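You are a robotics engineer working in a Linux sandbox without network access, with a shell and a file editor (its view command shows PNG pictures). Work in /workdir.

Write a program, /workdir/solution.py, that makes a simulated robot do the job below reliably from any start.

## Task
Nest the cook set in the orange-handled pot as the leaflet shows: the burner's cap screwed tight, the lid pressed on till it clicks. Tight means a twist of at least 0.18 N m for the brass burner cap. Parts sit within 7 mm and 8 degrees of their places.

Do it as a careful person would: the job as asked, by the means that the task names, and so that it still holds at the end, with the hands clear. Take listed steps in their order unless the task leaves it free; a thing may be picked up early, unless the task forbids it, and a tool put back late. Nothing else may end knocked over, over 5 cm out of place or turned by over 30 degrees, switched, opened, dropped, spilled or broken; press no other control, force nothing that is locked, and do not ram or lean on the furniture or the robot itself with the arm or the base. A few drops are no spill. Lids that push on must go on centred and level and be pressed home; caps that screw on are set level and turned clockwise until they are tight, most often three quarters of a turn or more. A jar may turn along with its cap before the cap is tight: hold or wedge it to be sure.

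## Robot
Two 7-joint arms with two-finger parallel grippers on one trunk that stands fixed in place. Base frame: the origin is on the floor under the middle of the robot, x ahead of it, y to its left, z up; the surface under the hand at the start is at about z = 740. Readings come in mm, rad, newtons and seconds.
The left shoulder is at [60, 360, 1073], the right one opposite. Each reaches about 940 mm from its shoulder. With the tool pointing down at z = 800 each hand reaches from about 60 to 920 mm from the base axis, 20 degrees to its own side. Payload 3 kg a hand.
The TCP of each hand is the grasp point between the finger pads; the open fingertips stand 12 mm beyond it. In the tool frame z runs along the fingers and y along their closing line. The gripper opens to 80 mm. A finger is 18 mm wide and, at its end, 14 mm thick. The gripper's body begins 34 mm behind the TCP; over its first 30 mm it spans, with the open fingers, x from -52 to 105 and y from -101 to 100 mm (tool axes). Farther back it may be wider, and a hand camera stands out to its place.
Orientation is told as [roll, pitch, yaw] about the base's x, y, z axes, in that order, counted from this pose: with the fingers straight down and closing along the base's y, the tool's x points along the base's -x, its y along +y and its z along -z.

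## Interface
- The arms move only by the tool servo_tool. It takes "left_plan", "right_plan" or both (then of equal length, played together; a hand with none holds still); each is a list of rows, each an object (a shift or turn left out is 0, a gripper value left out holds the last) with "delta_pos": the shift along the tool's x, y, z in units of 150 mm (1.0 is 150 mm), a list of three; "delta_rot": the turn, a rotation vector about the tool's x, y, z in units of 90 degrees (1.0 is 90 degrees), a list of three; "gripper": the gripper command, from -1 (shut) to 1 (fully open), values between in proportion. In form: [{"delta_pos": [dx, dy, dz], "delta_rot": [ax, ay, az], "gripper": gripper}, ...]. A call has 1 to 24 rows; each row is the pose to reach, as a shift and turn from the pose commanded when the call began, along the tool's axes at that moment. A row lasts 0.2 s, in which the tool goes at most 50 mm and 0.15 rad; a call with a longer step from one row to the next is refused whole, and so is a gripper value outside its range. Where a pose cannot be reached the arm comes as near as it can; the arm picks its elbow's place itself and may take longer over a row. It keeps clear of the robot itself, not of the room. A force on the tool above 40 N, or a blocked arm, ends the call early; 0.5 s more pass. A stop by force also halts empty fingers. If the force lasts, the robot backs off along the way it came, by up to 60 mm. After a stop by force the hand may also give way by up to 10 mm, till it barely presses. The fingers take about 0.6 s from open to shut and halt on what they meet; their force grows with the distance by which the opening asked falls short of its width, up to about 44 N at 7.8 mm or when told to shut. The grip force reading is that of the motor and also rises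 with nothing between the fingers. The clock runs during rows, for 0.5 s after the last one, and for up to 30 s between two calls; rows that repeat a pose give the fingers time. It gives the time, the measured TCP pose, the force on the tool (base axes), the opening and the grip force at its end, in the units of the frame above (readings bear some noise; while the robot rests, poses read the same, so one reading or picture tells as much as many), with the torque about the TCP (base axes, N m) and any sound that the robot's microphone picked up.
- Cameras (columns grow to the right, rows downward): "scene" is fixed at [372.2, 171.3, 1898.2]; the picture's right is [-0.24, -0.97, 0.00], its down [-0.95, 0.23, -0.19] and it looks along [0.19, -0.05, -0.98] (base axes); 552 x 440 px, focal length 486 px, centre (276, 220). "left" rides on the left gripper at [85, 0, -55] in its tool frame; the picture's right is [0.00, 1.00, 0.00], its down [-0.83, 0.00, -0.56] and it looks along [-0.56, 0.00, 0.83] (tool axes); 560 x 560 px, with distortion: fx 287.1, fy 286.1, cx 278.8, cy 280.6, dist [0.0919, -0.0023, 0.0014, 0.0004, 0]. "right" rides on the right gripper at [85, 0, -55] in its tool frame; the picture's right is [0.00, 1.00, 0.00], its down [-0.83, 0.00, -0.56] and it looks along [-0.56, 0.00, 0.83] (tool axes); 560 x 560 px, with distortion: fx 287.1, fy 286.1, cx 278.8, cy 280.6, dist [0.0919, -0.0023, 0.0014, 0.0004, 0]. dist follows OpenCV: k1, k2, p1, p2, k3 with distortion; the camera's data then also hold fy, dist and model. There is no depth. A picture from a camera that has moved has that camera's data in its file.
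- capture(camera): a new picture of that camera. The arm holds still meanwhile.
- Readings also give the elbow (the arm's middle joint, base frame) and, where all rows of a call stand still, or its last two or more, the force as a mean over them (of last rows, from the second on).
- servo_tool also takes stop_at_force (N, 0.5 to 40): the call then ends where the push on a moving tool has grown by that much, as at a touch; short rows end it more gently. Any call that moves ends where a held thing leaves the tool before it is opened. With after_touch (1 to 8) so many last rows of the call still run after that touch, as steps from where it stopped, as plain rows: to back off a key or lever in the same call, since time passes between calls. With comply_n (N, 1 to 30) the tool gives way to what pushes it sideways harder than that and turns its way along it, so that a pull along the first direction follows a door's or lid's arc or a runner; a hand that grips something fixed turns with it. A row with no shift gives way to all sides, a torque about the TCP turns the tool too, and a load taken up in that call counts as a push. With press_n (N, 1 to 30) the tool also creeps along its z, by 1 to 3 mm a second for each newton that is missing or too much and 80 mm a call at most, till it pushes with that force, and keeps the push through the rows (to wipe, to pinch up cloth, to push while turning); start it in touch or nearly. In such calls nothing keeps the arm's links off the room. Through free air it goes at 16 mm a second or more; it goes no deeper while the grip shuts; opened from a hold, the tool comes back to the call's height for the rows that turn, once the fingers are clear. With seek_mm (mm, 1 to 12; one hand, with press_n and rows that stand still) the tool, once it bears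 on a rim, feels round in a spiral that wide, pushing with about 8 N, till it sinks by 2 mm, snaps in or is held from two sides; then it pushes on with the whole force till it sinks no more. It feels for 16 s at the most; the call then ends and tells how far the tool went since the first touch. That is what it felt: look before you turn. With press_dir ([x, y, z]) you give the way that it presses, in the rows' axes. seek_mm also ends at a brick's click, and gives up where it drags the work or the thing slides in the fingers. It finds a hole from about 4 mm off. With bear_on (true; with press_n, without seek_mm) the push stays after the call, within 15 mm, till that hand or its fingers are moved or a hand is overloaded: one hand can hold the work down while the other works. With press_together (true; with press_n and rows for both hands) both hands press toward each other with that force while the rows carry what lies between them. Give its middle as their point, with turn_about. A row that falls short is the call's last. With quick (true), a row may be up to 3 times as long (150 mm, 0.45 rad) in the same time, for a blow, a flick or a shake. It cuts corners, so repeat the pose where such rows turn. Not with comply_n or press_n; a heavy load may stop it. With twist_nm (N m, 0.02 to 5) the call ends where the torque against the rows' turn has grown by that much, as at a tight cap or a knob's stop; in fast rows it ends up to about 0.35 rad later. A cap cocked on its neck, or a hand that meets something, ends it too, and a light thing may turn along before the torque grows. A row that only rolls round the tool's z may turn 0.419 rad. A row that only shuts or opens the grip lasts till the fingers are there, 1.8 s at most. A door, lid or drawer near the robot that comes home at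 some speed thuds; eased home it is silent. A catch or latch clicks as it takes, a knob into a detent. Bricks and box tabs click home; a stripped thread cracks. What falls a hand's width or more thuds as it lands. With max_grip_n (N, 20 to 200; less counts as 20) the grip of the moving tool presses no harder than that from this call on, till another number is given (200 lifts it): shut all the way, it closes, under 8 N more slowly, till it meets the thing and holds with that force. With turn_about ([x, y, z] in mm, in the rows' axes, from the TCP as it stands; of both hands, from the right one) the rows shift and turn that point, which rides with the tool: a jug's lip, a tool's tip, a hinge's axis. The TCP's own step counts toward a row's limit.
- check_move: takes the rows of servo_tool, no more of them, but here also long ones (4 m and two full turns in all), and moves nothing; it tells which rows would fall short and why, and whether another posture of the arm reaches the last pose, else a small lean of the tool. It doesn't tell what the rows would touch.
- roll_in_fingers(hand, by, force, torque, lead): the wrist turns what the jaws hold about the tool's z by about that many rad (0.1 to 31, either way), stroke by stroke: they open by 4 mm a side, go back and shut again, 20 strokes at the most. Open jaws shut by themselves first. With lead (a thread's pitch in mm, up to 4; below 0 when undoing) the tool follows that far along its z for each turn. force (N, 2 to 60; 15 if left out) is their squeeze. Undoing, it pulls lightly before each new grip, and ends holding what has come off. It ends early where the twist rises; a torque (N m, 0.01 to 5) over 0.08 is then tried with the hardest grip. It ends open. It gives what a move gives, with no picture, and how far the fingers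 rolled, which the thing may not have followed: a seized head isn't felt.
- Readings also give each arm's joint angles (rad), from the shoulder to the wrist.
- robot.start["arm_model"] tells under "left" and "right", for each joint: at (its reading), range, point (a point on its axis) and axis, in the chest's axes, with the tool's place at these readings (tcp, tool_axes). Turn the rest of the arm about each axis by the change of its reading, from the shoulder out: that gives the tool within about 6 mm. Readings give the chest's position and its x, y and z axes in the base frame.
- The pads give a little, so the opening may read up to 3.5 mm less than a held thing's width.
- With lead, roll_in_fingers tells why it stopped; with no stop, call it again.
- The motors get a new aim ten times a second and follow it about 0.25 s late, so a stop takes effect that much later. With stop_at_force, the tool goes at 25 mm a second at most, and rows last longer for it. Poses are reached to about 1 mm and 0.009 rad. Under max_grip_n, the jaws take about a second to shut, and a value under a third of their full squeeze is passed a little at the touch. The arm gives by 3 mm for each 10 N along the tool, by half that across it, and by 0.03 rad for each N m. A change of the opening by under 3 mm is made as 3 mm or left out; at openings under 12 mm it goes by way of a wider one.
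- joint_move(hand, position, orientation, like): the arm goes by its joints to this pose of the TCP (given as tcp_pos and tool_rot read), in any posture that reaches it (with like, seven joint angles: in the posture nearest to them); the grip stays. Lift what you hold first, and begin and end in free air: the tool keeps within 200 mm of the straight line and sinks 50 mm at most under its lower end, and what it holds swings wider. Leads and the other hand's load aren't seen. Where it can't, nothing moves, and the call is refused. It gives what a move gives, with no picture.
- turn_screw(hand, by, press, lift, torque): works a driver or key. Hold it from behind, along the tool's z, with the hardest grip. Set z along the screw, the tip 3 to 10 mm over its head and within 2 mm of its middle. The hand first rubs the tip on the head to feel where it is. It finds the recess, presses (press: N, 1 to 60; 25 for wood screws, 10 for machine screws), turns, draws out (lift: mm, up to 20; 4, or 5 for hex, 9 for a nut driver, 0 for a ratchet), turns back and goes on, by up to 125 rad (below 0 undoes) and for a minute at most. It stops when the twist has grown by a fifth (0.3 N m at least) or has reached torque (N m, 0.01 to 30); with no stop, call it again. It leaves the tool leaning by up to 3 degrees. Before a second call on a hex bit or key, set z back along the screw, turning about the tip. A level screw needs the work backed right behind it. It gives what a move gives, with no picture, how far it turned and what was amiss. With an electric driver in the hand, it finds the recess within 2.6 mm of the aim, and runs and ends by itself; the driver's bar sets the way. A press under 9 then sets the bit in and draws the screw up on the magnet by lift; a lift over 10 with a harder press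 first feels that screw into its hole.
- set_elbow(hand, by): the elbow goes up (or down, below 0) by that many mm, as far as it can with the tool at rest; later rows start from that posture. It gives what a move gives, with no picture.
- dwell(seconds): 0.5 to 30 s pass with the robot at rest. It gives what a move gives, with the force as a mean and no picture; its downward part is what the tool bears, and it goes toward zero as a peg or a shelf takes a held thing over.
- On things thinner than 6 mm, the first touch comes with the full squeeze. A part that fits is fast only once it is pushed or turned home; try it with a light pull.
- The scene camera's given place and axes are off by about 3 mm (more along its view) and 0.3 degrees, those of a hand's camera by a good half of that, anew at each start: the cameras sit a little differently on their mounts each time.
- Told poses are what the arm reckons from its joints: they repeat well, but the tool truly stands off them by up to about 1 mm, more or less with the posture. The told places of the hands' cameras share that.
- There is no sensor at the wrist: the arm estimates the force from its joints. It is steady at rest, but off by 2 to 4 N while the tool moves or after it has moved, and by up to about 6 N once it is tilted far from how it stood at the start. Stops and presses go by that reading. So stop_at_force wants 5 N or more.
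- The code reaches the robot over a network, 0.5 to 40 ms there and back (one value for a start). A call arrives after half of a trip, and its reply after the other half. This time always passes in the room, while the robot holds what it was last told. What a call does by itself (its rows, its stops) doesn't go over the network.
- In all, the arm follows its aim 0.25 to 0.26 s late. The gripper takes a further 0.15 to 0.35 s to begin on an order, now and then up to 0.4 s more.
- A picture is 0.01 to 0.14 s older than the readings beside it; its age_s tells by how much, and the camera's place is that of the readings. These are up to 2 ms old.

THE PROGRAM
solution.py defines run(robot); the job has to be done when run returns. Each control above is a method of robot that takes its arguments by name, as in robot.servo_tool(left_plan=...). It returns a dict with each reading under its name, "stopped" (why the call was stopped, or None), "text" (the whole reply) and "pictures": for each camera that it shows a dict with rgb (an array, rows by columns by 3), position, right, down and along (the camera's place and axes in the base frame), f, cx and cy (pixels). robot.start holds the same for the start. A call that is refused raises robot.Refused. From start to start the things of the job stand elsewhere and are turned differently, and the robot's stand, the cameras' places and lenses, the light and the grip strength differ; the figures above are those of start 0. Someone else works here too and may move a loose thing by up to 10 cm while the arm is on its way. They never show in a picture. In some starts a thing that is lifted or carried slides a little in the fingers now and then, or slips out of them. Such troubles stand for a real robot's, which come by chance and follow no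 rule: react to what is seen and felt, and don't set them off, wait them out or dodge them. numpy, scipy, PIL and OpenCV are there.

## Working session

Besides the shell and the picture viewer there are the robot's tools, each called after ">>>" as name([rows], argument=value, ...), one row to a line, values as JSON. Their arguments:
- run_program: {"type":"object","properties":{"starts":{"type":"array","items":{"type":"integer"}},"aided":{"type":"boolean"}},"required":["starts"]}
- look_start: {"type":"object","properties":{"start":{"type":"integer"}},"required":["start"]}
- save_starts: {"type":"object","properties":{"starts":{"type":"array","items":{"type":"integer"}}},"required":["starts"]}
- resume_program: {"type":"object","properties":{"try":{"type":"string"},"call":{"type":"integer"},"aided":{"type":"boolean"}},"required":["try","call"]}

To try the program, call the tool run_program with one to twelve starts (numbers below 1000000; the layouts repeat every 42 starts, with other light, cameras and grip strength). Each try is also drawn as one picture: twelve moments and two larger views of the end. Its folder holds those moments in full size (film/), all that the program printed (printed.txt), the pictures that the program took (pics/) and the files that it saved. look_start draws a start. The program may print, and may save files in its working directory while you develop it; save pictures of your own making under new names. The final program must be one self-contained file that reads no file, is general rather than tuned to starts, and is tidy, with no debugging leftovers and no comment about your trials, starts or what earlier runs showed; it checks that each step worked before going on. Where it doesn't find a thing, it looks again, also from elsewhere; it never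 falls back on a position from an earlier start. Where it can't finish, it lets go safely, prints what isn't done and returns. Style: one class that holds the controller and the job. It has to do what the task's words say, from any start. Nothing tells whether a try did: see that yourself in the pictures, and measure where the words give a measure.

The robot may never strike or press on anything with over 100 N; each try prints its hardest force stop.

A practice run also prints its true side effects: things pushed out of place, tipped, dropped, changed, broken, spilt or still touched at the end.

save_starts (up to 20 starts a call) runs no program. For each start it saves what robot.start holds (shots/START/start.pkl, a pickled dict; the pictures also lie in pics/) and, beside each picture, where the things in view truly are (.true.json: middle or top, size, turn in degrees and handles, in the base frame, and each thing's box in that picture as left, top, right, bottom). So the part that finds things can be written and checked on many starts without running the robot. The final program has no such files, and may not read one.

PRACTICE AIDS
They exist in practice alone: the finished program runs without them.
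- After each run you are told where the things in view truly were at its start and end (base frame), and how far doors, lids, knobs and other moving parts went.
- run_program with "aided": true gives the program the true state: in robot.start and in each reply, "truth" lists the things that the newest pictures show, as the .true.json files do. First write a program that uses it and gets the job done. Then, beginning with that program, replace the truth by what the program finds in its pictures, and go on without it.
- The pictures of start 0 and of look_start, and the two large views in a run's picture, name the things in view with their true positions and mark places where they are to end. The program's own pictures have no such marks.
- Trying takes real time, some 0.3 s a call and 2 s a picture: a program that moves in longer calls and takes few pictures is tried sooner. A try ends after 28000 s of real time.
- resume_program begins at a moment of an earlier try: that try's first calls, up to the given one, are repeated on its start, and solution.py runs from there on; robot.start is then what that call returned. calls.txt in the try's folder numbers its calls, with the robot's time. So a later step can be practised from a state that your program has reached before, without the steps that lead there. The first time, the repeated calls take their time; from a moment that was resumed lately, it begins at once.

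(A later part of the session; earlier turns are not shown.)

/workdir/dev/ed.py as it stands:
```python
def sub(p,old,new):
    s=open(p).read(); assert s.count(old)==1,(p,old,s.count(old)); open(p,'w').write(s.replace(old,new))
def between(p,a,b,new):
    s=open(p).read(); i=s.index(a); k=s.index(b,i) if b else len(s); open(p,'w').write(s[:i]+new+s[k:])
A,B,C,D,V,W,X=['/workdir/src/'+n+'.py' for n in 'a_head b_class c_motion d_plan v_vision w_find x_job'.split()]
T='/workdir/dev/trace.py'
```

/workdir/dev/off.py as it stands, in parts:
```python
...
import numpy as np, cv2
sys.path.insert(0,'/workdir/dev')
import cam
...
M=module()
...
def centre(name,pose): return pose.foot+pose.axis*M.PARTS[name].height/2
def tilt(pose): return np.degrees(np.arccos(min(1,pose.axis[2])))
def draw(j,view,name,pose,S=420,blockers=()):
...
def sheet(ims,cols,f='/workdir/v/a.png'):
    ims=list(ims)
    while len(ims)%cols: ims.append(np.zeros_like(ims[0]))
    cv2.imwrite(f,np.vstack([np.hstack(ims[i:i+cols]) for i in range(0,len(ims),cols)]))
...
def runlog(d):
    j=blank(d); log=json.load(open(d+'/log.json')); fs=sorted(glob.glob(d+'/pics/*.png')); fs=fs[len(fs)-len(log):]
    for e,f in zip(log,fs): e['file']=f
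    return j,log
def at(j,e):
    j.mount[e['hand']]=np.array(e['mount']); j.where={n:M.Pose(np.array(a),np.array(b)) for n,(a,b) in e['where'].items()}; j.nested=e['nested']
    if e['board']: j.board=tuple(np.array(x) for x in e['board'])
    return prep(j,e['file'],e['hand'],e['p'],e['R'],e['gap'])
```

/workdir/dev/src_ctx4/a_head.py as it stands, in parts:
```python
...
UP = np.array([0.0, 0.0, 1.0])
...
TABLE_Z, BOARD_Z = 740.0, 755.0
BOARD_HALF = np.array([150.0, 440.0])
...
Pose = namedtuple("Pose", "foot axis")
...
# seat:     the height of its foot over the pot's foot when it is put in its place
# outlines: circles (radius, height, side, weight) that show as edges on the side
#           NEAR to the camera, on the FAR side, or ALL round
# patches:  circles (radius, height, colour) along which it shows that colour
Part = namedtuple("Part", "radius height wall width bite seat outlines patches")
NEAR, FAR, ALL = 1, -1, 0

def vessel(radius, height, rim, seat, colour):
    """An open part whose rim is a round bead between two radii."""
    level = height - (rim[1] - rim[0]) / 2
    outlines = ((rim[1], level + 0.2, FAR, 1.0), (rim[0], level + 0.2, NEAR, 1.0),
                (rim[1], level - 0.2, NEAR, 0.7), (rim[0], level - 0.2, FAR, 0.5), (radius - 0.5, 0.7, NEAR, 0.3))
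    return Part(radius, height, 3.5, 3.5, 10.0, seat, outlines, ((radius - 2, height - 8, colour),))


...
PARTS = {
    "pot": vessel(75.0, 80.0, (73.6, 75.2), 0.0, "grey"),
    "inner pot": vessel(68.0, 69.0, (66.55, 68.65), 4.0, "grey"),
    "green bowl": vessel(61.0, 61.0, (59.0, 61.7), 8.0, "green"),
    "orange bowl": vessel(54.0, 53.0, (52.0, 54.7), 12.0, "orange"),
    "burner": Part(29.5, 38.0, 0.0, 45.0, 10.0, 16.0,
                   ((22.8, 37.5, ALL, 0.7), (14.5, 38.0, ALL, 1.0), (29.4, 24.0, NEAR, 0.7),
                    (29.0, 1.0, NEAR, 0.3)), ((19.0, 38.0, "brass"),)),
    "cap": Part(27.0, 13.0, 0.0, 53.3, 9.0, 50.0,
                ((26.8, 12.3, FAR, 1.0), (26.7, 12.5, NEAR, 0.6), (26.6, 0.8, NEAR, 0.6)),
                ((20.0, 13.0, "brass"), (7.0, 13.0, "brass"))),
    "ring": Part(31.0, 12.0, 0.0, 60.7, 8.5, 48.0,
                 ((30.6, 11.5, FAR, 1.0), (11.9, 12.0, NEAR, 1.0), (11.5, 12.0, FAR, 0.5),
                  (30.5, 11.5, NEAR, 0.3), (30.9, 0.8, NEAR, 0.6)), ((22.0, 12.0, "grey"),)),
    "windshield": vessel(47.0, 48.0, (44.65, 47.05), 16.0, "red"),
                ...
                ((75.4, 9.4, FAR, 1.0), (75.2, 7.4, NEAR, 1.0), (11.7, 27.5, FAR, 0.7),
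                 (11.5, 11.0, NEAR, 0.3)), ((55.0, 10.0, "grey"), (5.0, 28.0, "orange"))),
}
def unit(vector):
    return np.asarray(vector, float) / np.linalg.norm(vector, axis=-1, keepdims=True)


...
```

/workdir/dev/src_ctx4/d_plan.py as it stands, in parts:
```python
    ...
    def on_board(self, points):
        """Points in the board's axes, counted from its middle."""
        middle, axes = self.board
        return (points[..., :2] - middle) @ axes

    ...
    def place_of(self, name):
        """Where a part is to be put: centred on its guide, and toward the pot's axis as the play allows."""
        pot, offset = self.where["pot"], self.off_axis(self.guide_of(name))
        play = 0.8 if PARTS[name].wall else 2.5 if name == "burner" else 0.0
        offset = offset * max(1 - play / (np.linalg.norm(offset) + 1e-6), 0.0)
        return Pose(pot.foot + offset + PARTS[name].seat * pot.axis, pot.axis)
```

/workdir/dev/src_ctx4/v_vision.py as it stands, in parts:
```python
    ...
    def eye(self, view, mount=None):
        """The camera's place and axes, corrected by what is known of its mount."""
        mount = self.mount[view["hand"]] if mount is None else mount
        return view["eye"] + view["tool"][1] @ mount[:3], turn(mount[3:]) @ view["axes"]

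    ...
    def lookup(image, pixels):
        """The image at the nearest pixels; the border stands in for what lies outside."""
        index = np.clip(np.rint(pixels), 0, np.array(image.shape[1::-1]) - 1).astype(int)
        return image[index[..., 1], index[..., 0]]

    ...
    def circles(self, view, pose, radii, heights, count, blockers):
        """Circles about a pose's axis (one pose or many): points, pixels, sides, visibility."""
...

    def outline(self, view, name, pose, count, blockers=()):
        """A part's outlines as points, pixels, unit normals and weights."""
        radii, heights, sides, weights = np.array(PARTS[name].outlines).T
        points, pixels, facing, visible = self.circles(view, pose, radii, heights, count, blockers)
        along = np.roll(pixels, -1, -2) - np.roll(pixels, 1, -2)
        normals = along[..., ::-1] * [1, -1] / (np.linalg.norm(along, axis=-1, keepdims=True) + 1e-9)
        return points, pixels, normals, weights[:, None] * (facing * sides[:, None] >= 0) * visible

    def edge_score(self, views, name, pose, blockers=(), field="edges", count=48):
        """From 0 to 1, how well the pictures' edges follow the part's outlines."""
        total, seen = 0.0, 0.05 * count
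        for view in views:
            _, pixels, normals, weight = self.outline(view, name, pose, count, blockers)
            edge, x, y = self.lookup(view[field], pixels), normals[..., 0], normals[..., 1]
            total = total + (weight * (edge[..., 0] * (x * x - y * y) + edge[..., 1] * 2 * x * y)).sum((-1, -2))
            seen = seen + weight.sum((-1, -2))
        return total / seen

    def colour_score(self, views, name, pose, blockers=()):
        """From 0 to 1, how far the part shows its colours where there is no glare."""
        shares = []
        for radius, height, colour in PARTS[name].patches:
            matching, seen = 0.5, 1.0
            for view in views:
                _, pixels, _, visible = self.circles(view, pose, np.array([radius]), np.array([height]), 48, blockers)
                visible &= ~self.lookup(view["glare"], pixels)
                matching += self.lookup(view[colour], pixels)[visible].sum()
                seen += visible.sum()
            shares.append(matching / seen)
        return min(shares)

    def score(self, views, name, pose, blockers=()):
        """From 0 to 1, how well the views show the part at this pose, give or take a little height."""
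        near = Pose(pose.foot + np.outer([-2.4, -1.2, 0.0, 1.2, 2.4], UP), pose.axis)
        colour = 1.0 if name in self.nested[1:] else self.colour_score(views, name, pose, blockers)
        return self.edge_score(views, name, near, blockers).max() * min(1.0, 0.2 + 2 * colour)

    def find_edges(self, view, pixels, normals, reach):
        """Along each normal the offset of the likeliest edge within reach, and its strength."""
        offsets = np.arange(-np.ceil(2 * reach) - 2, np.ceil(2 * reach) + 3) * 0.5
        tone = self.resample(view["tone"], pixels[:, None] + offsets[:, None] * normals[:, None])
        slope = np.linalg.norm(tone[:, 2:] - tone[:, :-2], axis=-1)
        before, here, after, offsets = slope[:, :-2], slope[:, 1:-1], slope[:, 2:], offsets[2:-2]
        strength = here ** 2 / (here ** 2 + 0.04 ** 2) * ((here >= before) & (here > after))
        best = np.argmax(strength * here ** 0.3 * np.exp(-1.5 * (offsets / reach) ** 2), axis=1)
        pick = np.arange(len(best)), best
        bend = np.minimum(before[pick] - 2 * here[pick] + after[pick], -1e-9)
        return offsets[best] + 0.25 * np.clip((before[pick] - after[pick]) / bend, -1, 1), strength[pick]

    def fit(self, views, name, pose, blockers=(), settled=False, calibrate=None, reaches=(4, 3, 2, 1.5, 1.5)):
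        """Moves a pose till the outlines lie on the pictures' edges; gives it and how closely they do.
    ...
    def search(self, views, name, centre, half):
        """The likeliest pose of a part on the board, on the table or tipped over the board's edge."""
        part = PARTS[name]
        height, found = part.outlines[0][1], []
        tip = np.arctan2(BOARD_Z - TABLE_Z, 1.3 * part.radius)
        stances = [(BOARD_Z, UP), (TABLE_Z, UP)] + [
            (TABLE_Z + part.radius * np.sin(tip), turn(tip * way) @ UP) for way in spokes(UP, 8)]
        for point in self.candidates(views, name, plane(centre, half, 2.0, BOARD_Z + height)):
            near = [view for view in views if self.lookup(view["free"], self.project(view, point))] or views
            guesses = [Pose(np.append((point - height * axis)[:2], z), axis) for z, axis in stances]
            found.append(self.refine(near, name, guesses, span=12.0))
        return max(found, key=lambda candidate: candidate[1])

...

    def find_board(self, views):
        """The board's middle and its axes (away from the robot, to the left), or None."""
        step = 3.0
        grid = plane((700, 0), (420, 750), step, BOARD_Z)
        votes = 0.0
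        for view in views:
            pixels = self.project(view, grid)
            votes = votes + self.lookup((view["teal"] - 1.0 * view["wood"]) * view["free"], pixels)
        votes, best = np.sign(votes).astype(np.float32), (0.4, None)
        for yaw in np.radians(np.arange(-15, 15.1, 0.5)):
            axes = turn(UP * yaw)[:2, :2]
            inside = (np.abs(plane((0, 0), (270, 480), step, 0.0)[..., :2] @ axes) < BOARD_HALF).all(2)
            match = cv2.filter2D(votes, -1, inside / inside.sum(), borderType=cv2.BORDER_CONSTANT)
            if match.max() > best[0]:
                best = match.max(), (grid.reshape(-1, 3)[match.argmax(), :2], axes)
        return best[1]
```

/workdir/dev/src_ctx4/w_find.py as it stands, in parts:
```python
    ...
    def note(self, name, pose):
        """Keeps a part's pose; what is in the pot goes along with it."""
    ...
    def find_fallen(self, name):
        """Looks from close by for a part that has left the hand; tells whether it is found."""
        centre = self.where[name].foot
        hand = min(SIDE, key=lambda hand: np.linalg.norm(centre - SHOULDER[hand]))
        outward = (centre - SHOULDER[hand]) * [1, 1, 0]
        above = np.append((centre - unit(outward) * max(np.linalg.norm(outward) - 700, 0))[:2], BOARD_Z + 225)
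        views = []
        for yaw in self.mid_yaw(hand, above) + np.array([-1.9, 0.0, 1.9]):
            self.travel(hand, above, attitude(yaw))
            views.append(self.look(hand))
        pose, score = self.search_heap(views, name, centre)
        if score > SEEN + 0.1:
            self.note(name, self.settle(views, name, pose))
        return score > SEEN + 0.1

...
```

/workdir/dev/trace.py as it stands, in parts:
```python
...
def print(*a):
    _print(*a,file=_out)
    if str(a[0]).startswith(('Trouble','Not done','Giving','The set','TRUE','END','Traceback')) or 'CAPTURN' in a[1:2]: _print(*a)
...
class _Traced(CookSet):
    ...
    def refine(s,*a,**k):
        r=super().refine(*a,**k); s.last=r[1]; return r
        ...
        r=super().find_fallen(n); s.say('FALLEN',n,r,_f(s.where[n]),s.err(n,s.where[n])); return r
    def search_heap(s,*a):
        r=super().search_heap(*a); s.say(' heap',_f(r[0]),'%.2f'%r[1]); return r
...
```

```bash
cd /workdir; cat > dev/t22.py <<'E'
import sys; sys.path.insert(0,'/workdir/dev')
from off import *
j,log=runlog('runs/028_start48')
ims=[]
for e in log:
    if e['call'] in (134,156,157,158):
        v=at(j,e); print(e['call'],e['held'],e['truth']['burner'])
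        if e['held']:
            p,a=v['tool']; pose=M.Pose(p+a@e['held'][1],a@e['held'][2])
        else:
            c=np.array(e['truth']['burner'][0]); pose=M.Pose(c-19*M.UP,M.UP)
        print(j.score([v],'burner',pose),j.edge_score([v],'burner',pose),j.colour_score([v],'burner',pose))
        r=j.refine([v],'burner',[pose],span=5.0); print(r)
        if not e['held']: print(j.refine([v],'burner',[j.place_of('burner')],settled=True,span=10.0), j.place_of('burner'))
        ims.append(draw(j,v,'burner',pose))
sheet(ims,2)
E
python3 dev/t22.py
```

```text
134 ['burner', [10.751921803133406, -0.019011388356984685, 41.04887981859044], [-0.2916965067365838, 0.0, -0.9565109241183158]] [[830.0, -85.0, 887.0], 0]
0.19053822355709976 0.8513409988721479 0.011904761904761904
(Pose(foot=array([830.57, -82.74, 868.11]), axis=array([-0.01, -0.01,  1.  ])), np.float64(0.2010763875225783))
158 None [[607.0, -14.0, 790.0], 0]
0.34445105846577834 0.9386808724080751 0.08333333333333333
(Pose(foot=array([607.45, -14.14, 771.85]), axis=array([-0., -0.,  1.])), np.float64(0.3240402427758355))
(Pose(foot=array([607.26, -13.97, 771.  ]), axis=array([0., 0., 1.])), np.float64(0.3477764420745531)) Pose(foot=array([606.46, -13.55, 771.  ]), axis=array([0., 0., 1.]))
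```

View /workdir/v/a.png

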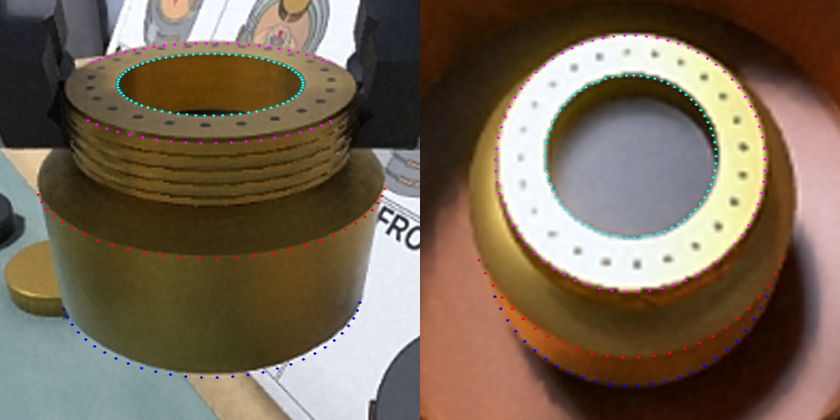

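```bash
cd /workdir; python3 - <<'E'
import sys; sys.path.insert(0,'dev')
from ed import *
# outlines from below
sub(A,"""# outlines: circles (radius, height, side, weight) that show as edges on the side
#           NEAR to the camera, on the FAR side, or ALL round
""","""# outlines: circles (radius, height, side, weight) that show as edges on the side
#           NEAR to the camera, on the FAR side, ALL round, or only from UNDER the part
""")
sub(A,"NEAR, FAR, ALL = 1, -1, 0","NEAR, FAR, ALL, UNDER = 1, -1, 0, 2")
sub(A,"""(rim[0], level - 0.2, FAR, 0.5), (radius - 0.5, 0.7, NEAR, 0.3))
""","""(rim[0], level - 0.2, FAR, 0.5),
                (radius - 0.5, 0.7, NEAR, 0.3), (radius - 1.0, 1.0, UNDER, 0.7))
""")
sub(A,"""(29.0, 1.0, NEAR, 0.3)), ((19""","""(29.0, 1.0, NEAR, 0.3), (29.0, 0.7, UNDER, 1.0)), ((19""")
sub(A,"""(26.6, 0.8, NEAR, 0.6)),
""","""(26.6, 0.8, NEAR, 0.6),
                 (26.8, 0.3, UNDER, 1.0)),
""")
sub(A,"""(30.9, 0.8, NEAR, 0.6)), ((22""","""(30.9, 0.8, NEAR, 0.6), (30.8, 0.3, UNDER, 1.0)),
                 ((22""")
sub(A,"""(11.5, 11.0, NEAR, 0.3)), ((55""","""(11.5, 11.0, NEAR, 0.3), (75.4, 6.5, UNDER, 1.0)), ((55""")
between(V,"    def outline(self","    def edge_score",'''    def outline(self, view, name, pose, count, blockers=()):
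        """A part's outlines as points, pixels, unit normals and weights."""
        radii, heights, sides, weights = np.array(PARTS[name].outlines).T
        points, pixels, facing, visible = self.circles(view, pose, radii, heights, count, blockers)
        from_above = (((self.eye(view)[0] - pose.foot) * pose.axis).sum(-1)[..., None] > heights)[..., None]
        under, outermost = (sides == UNDER)[:, None], (radii > PARTS[name].radius - 2)[:, None]
        visible &= np.where(from_above, (facing * sides[:, None] >= 0) & ~under,
                            under | outermost & (facing >= 0) & (sides[:, None] == NEAR))
        along = np.roll(pixels, -1, -2) - np.roll(pixels, 1, -2)
        normals = along[..., ::-1] * [1, -1] / (np.linalg.norm(along, axis=-1, keepdims=True) + 1e-9)
        return points, pixels, normals, weights[:, None] * visible

''')
between(V,"    def colour_score","    def find_edges",'''    def colour_share(self, views, patches, pose, count=48):
        """From 0 to 1 for each patch, how far it shows its colour where there is no glare."""
        radii, heights, colours = zip(*patches)
        matching, seen = 0.5, 1.0
        for view in views:
            _, pixels, _, visible = self.circles(view, pose, np.array(radii), np.array(heights), count, ())
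            visible &= ~self.lookup(view["glare"], pixels)
            shown = np.stack([self.lookup(view[colour], pixels[..., k, :, :]) for k, colour in enumerate(colours)], -2)
            matching, seen = matching + (shown * visible).sum(-1), seen + visible.sum(-1)
        return matching / seen

    def score(self, views, name, pose, blockers=()):
        """From 0 to 1, how well the views show the part at this pose, give or take a little height."""
        near = Pose(pose.foot + np.outer([-2.4, -1.2, 0.0, 1.2, 2.4], UP), pose.axis)
        return self.edge_score(views, name, near, blockers).max()

''')
sub(V,"""            found.append(self.refine(near, name, guesses, span=12.0))
""","""            pose, score = self.refine(near, name, guesses, span=12.0)
            found.append((pose, score * min(1.0, 0.2 + 2 * self.colour_share(near, part.patches, pose).min())))
""")
between(V,"    def search_heap","    def find_board",'''    def without_others(self, view, name):
        """A view in which the known parts, other than this one, give no edges and little colour."""
        traced, covered = np.zeros((2, *view["free"].shape), np.uint8)
        for other in self.where.keys() - {name}:
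            _, pixels, _, weight = self.outline(view, other, self.where[other], 720)
            if weight.any():
                traced[tuple(np.rint(pixels[weight > 0]).astype(int).T[::-1])] = 1
                if PARTS[other].patches[0][2] == PARTS[name].patches[0][2]:
                    cv2.fillConvexPoly(covered, cv2.convexHull(pixels.reshape(-1, 2).astype(np.int32)), 1)
        colour = PARTS[name].patches[0][2]
        return {**view, colour: cv2.GaussianBlur(view[colour] * (1 - 0.5 * covered), (0, 0), 3.0),
                "edges": view["edges"] * (1 - cv2.dilate(traced, np.ones((4, 4), np.uint8)))[..., None]}

    def search_heap(self, views, name, centre, half):
        """The likeliest pose of a part that may lie anyhow, also in or on other things.

        Poses are drawn at random, and the most promising ones climb to where colour and edges fit best.
        """
        part, dice = PARTS[name], np.random.default_rng(0)
        plain = [self.without_others(view, name) for view in views]
        depth, colour = part.outlines[0][1] / 2, part.patches[0][2]
        hull = [(0.85 * part.radius, 0.2 * depth, colour), (0.8 * part.outlines[0][0], 1.8 * depth, colour)]
        count = int(np.prod(half) * 100 / part.radius)
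        axes = unit(dice.normal(size=(count, 3)) + 0.6 * UP)
        middles = np.column_stack([centre[:2] + dice.uniform(-1, 1, (count, 2)) * half,
                                   BOARD_Z - 8 + np.maximum(dice.uniform(-70, 90, count), 0)])
        middles[:, 2] += depth * np.abs(axes[:, 2]) + part.radius * np.hypot(*axes[:, :2].T)
        merit = self.colour_share(plain, hull, Pose(middles - depth * axes, axes), 6).mean(-1)
        for keep, step in ((1500, 12.0), (700, 9.0), (400, 7.0), (250, 5.0), (150, 4.0), (100, 3.0), (60, 2.0), (40, 1.5)):
            for view in plain:
                view["soft"] = cv2.GaussianBlur(view["edges"], (0, 0), 0.7 * step)
            best, tries = np.argsort(-merit)[:keep], 6000 // keep
            middles, axes = middles[best], axes[best]
            for _ in range(2):
                jitter = dice.normal(size=(2, tries, len(best), 3)) * (np.arange(tries) > 0)[:, None, None] * 0.6 * step
                middles, axes = middles + jitter[0], unit(axes + jitter[1] * 1.5 / part.radius)
                poses = Pose(middles - depth * axes, axes)
                merits = (self.edge_score(plain, name, poses, (), "soft", 16)
                          * np.minimum(self.colour_share(plain, hull, poses, 6).mean(-1), 0.7))
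                best = merits.argmax(0), np.arange(merits.shape[1])
                middles, axes, merit, best = middles[best], axes[best], merits[best], best[1]
        found = []
        for _ in range(5):
            best = merit.argmax()
            for axis in (axes[best], -axes[best]):
                pose = self.fit(views, name, Pose(middles[best] - depth * axis, axis), reaches=(6, 4, 3, 2, 1.5))[0]
                found.append((pose, self.score(plain, name, pose)))
            merit[np.linalg.norm(middles - middles[best], axis=1) + 30 * (1 - (axes @ axes[best]) ** 2) < 4] = -1
        return max(found, key=lambda candidate: candidate[1])

''')
sub(W,"self.search_heap(views, name, centre)","self.search_heap(views, name, centre, (170, 170))")
E
cat > dev/t23.py <<'E'
import sys; sys.path.insert(0,'/workdir/dev')
from off import *
def cases(dirs):
    for d in dirs:
        j,log=runlog(d); i=0; L=[]
        while i<len(log):
            G=[]
            while i<len(log) and abs(log[i]['p'][2]-980)<3 and not log[i]['held'] and any(abs(w[0][2]-855)<.01 for w in log[i]['where'].values()): G.append(log[i]); i+=1
            if len(G)>=3: yield d,j,G[:4]
            i+=1
if __name__=='__main__':
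    ims=[]
    for d,j,G in cases([x for a in sys.argv[1:] for x in sorted(glob.glob('/workdir/runs/'+a))]):
        views=[at(j,e) for e in G]; e=G[-1]
        n=[k for k,w in e['where'].items() if abs(w[0][2]-855)<.01][0]
        t0=time.process_time()
        j.note('pot',j.refine(views,'pot',[j.where['pot']],span=10.0)[0]) if n!='pot' else 0
        p,sc=j.search_heap(views,n,j.where[n].foot,(170,170))
        c,t=e['truth'][n]
        print(d[-11:],e['call'],n,'sc %.2f'%sc,'err',(centre(n,p)-c).round(0),'tilt %.0f true %d'%(tilt(p),t),'rel',(np.array(c)-[*j.where['pot'].foot[:2],0]).round(0),'%.0fs'%(time.process_time()-t0),flush=True)
        ims+=[draw(j,v,n,p,260) for v in views[:3]]
    sheet(ims,6)
E
python3 dev/t23.py '027_*' '028_*'
```

```text
/027_start2 60 inner pot sc 0.75 err [ 212. -227.   62.] tilt 69 true 57 rel [ 18. 120. 828.] 7s
/027_start4 60 inner pot sc 0.93 err [-165.   53.   36.] tilt 148 true 0 rel [ 44.  32. 870.] 7s
/027_start5 61 inner pot sc 0.51 err [ 4. -1. -3.] tilt 87 true 89 rel [146. -61. 823.] 7s
/027_start7 60 inner pot sc 0.72 err [150.   7. -22.] tilt 132 true 56 rel [107.  61. 827.] 7s
028_start47 123 burner sc 0.93 err [-1.  0.  0.] tilt 0 true 0 rel [157.  97. 774.] 6s
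028_start50 85 inner pot sc 0.78 err [ 260. -167.   23.] tilt 134 true 0 rel [ 18. 149. 790.] 7s
028_start53 188 cap sc 0.92 err [ 0. -0. -0.] tilt 179 true 0 rel [ 102. -243.  761.] 5s
```

```bash
cd /workdir; python3 - <<'E'
import sys; sys.path.insert(0,'dev')
from ed import *
sub(V,'''field="edges", count=48):
        """From 0 to 1, how well the pictures' edges follow the part's outlines."""
        total, seen = 0.0, 0.05 * count''','''field="edges", count=48, doubt=0.05):
        """From 0 to 1, how well the pictures' edges follow the outlines; doubt counts against a small sight of them."""
        total, seen = 0.0, doubt * count''')
sub(V,'''"soft", 16)''','''"soft", 16, 1.0)''')
sub(V,'''found.append((pose, self.score(plain, name, pose)))''','''found.append((pose, self.edge_score(plain, name, pose, doubt=0.6)))''')
E
python3 dev/t23.py '027_*' '028_*'
```

```text
/027_start2 60 inner pot sc 0.57 err [ 0. -0. -1.] tilt 56 true 57 rel [ 18. 120. 828.] 8s
/027_start4 60 inner pot sc 0.61 err [203.  84. -58.] tilt 133 true 0 rel [ 44.  32. 870.] 7s
/027_start5 61 inner pot sc 0.43 err [ 87. -64.  26.] tilt 33 true 89 rel [146. -61. 823.] 7s
/027_start7 60 inner pot sc 0.54 err [155. -89. -22.] tilt 128 true 56 rel [107.  61. 827.] 7s
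028_start47 123 burner sc 0.86 err [-1.  1.  0.] tilt 0 true 0 rel [157.  97. 774.] 6s
028_start50 85 inner pot sc 0.63 err [-1. -1. -0.] tilt 177 true 0 rel [ 18. 149. 790.] 7s
028_start53 188 cap sc 0.82 err [ 0. -0. -0.] tilt 179 true 0 rel [ 102. -243.  761.] 6s
```

View /workdir/v/a.png

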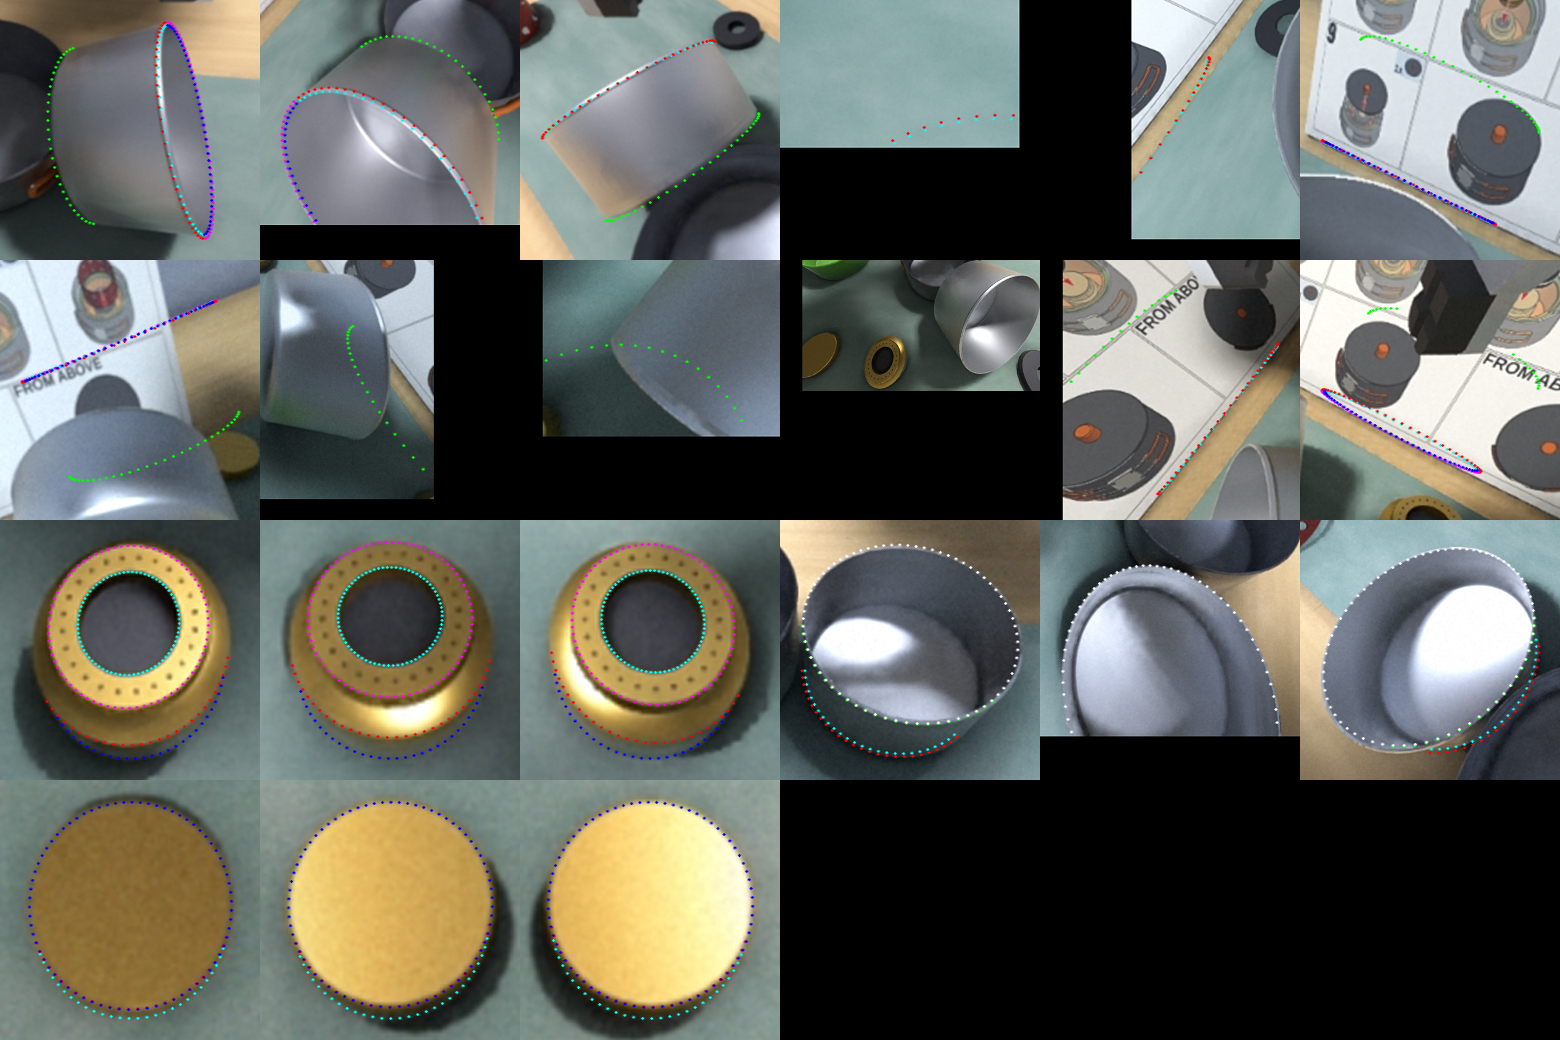

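```bash
cd /workdir; python3 - <<'E'
import sys; sys.path.insert(0,'dev')
from ed import *
between(V,"    def without_others","    def find_board",'''    def without_others(self, view, name):
        """A view in which the leaflet and the known parts, other than this one, count for little."""
        colour = PARTS[name].patches[0][2]
        traced, covered = np.zeros((2, *view["free"].shape), np.uint8)
        for other in self.where.keys() - {name}:
            _, pixels, _, weight = self.outline(view, other, self.where[other], 720)
            if weight.any():
                traced[tuple(np.rint(pixels[weight > 0]).astype(int).T[::-1])] = 1
                if PARTS[other].patches[0][2] == colour:
                    cv2.fillConvexPoly(covered, cv2.convexHull(pixels.reshape(-1, 2).astype(np.int32)), 1)
        return {**view, colour: cv2.GaussianBlur(view[colour] * (1 - 0.3 * covered), (0, 0), 3.0),
                "edges": view["edges"] * (1 - cv2.dilate(traced, np.ones((4, 4), np.uint8)))[..., None]}

    def agreement(self, views, name, pose, field=None, count=16):
        """How well all the views at once show the part's colour, and the edges of this field, at a pose."""
        part = PARTS[name]
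        radius, height = part.outlines[0][:2]
        hull = [(0.85 * part.radius, 0.1 * height, part.patches[0][2]), (0.8 * radius, 0.9 * height, part.patches[0][2])]
        merit = np.prod([np.clip(self.colour_share([view], hull, pose, 6).mean(-1), 0.05, 0.7) / 0.7
                         for view in views], axis=0) ** (1.5 / len(views))
        if field:
            merit *= np.mean([np.sqrt(np.maximum(self.edge_score([view], name, pose, (), field, count, 0.3), 0))
                              for view in views], axis=0) ** 2
        margin = self.on_board(pose.foot + height / 2 * pose.axis)[..., 0]
        return merit * (margin < BOARD_HALF[0] + 30) * (pose.axis[..., 2] > -0.4)

    def search_heap(self, views, name, centre, half):
        """The likeliest pose of a part that may lie anyhow, also in or on other things.

        Poses are drawn at random, and the most promising ones climb to where colour and edges fit best.
        """
        part, dice = PARTS[name], np.random.default_rng(0)
        plain = [self.without_others(view, name) for view in views]
        depth, count = part.outlines[0][1] / 2, int(np.prod(half) * 100 / part.radius)
        axes = unit(dice.normal(size=(count, 3)) + UP)
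        middles = np.column_stack([centre[:2] + dice.uniform(-1, 1, (count, 2)) * half,
                                   BOARD_Z - 8 + np.maximum(dice.uniform(-70, 90, count), 0)])
        middles[:, 2] += depth * np.abs(axes[:, 2]) + part.radius * np.hypot(*axes[:, :2].T)
        merit = self.agreement(plain, name, Pose(middles - depth * axes, axes))
        for keep, step in ((1500, 12), (700, 9), (400, 7), (250, 5), (150, 4), (100, 3), (60, 2), (40, 1.5)):
            for view in plain:
                view["soft"] = cv2.GaussianBlur(view["edges"], (0, 0), 0.7 * step)
            best = np.argsort(-merit)[:keep]
            middles, axes = middles[best], axes[best]
            for _ in range(2):
                jitter = dice.normal(size=(2, 6000 // keep, len(axes), 3)) * 0.6 * step
                jitter[:, 0] = 0
                middles, axes = middles + jitter[0], unit(axes + jitter[1] * 1.5 / part.radius)
                merit = self.agreement(plain, name, Pose(middles - depth * axes, axes), "soft")
                best = merit.argmax(0), np.arange(merit.shape[1])
                middles, axes, merit = middles[best], axes[best], merit[best]
        found = []
        for _ in range(5):
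            best = merit.argmax()
            for axis in (axes[best], -axes[best]):
                pose = self.fit(views, name, Pose(middles[best] - depth * axis, axis), reaches=(6, 4, 3, 2, 1.5))[0]
                found.append((pose, self.agreement(plain, name, pose, "edges", 48)))
            merit[np.linalg.norm(middles - middles[best], axis=1) + 30 * (1 - (axes @ axes[best]) ** 2) < 4] = -1
        return max(found, key=lambda candidate: candidate[1])

''')
E
python3 dev/t23.py '027_*' '028_*'
```

```text
/027_start2 60 inner pot sc 0.51 err [ 0. -0. -1.] tilt 56 true 57 rel [ 18. 120. 828.] 8s
/027_start4 60 inner pot sc 0.57 err [-0.  0. -1.] tilt 1 true 0 rel [ 44.  32. 870.] 7s
/027_start5 61 inner pot sc 0.39 err [ 4. -1. -1.] tilt 87 true 89 rel [146. -61. 823.] 7s
/027_start7 60 inner pot sc 0.50 err [-2. -1.  2.] tilt 55 true 56 rel [107.  61. 827.] 7s
028_start47 123 burner sc 0.82 err [-1.  1.  0.] tilt 0 true 0 rel [157.  97. 774.] 6s
028_start50 85 inner pot sc 0.60 err [-1. -1. -4.] tilt 2 true 0 rel [ 18. 149. 790.] 7s
028_start53 188 cap sc 0.73 err [ 0. -0.  0.] tilt 1 true 0 rel [ 102. -243.  761.] 5s
```

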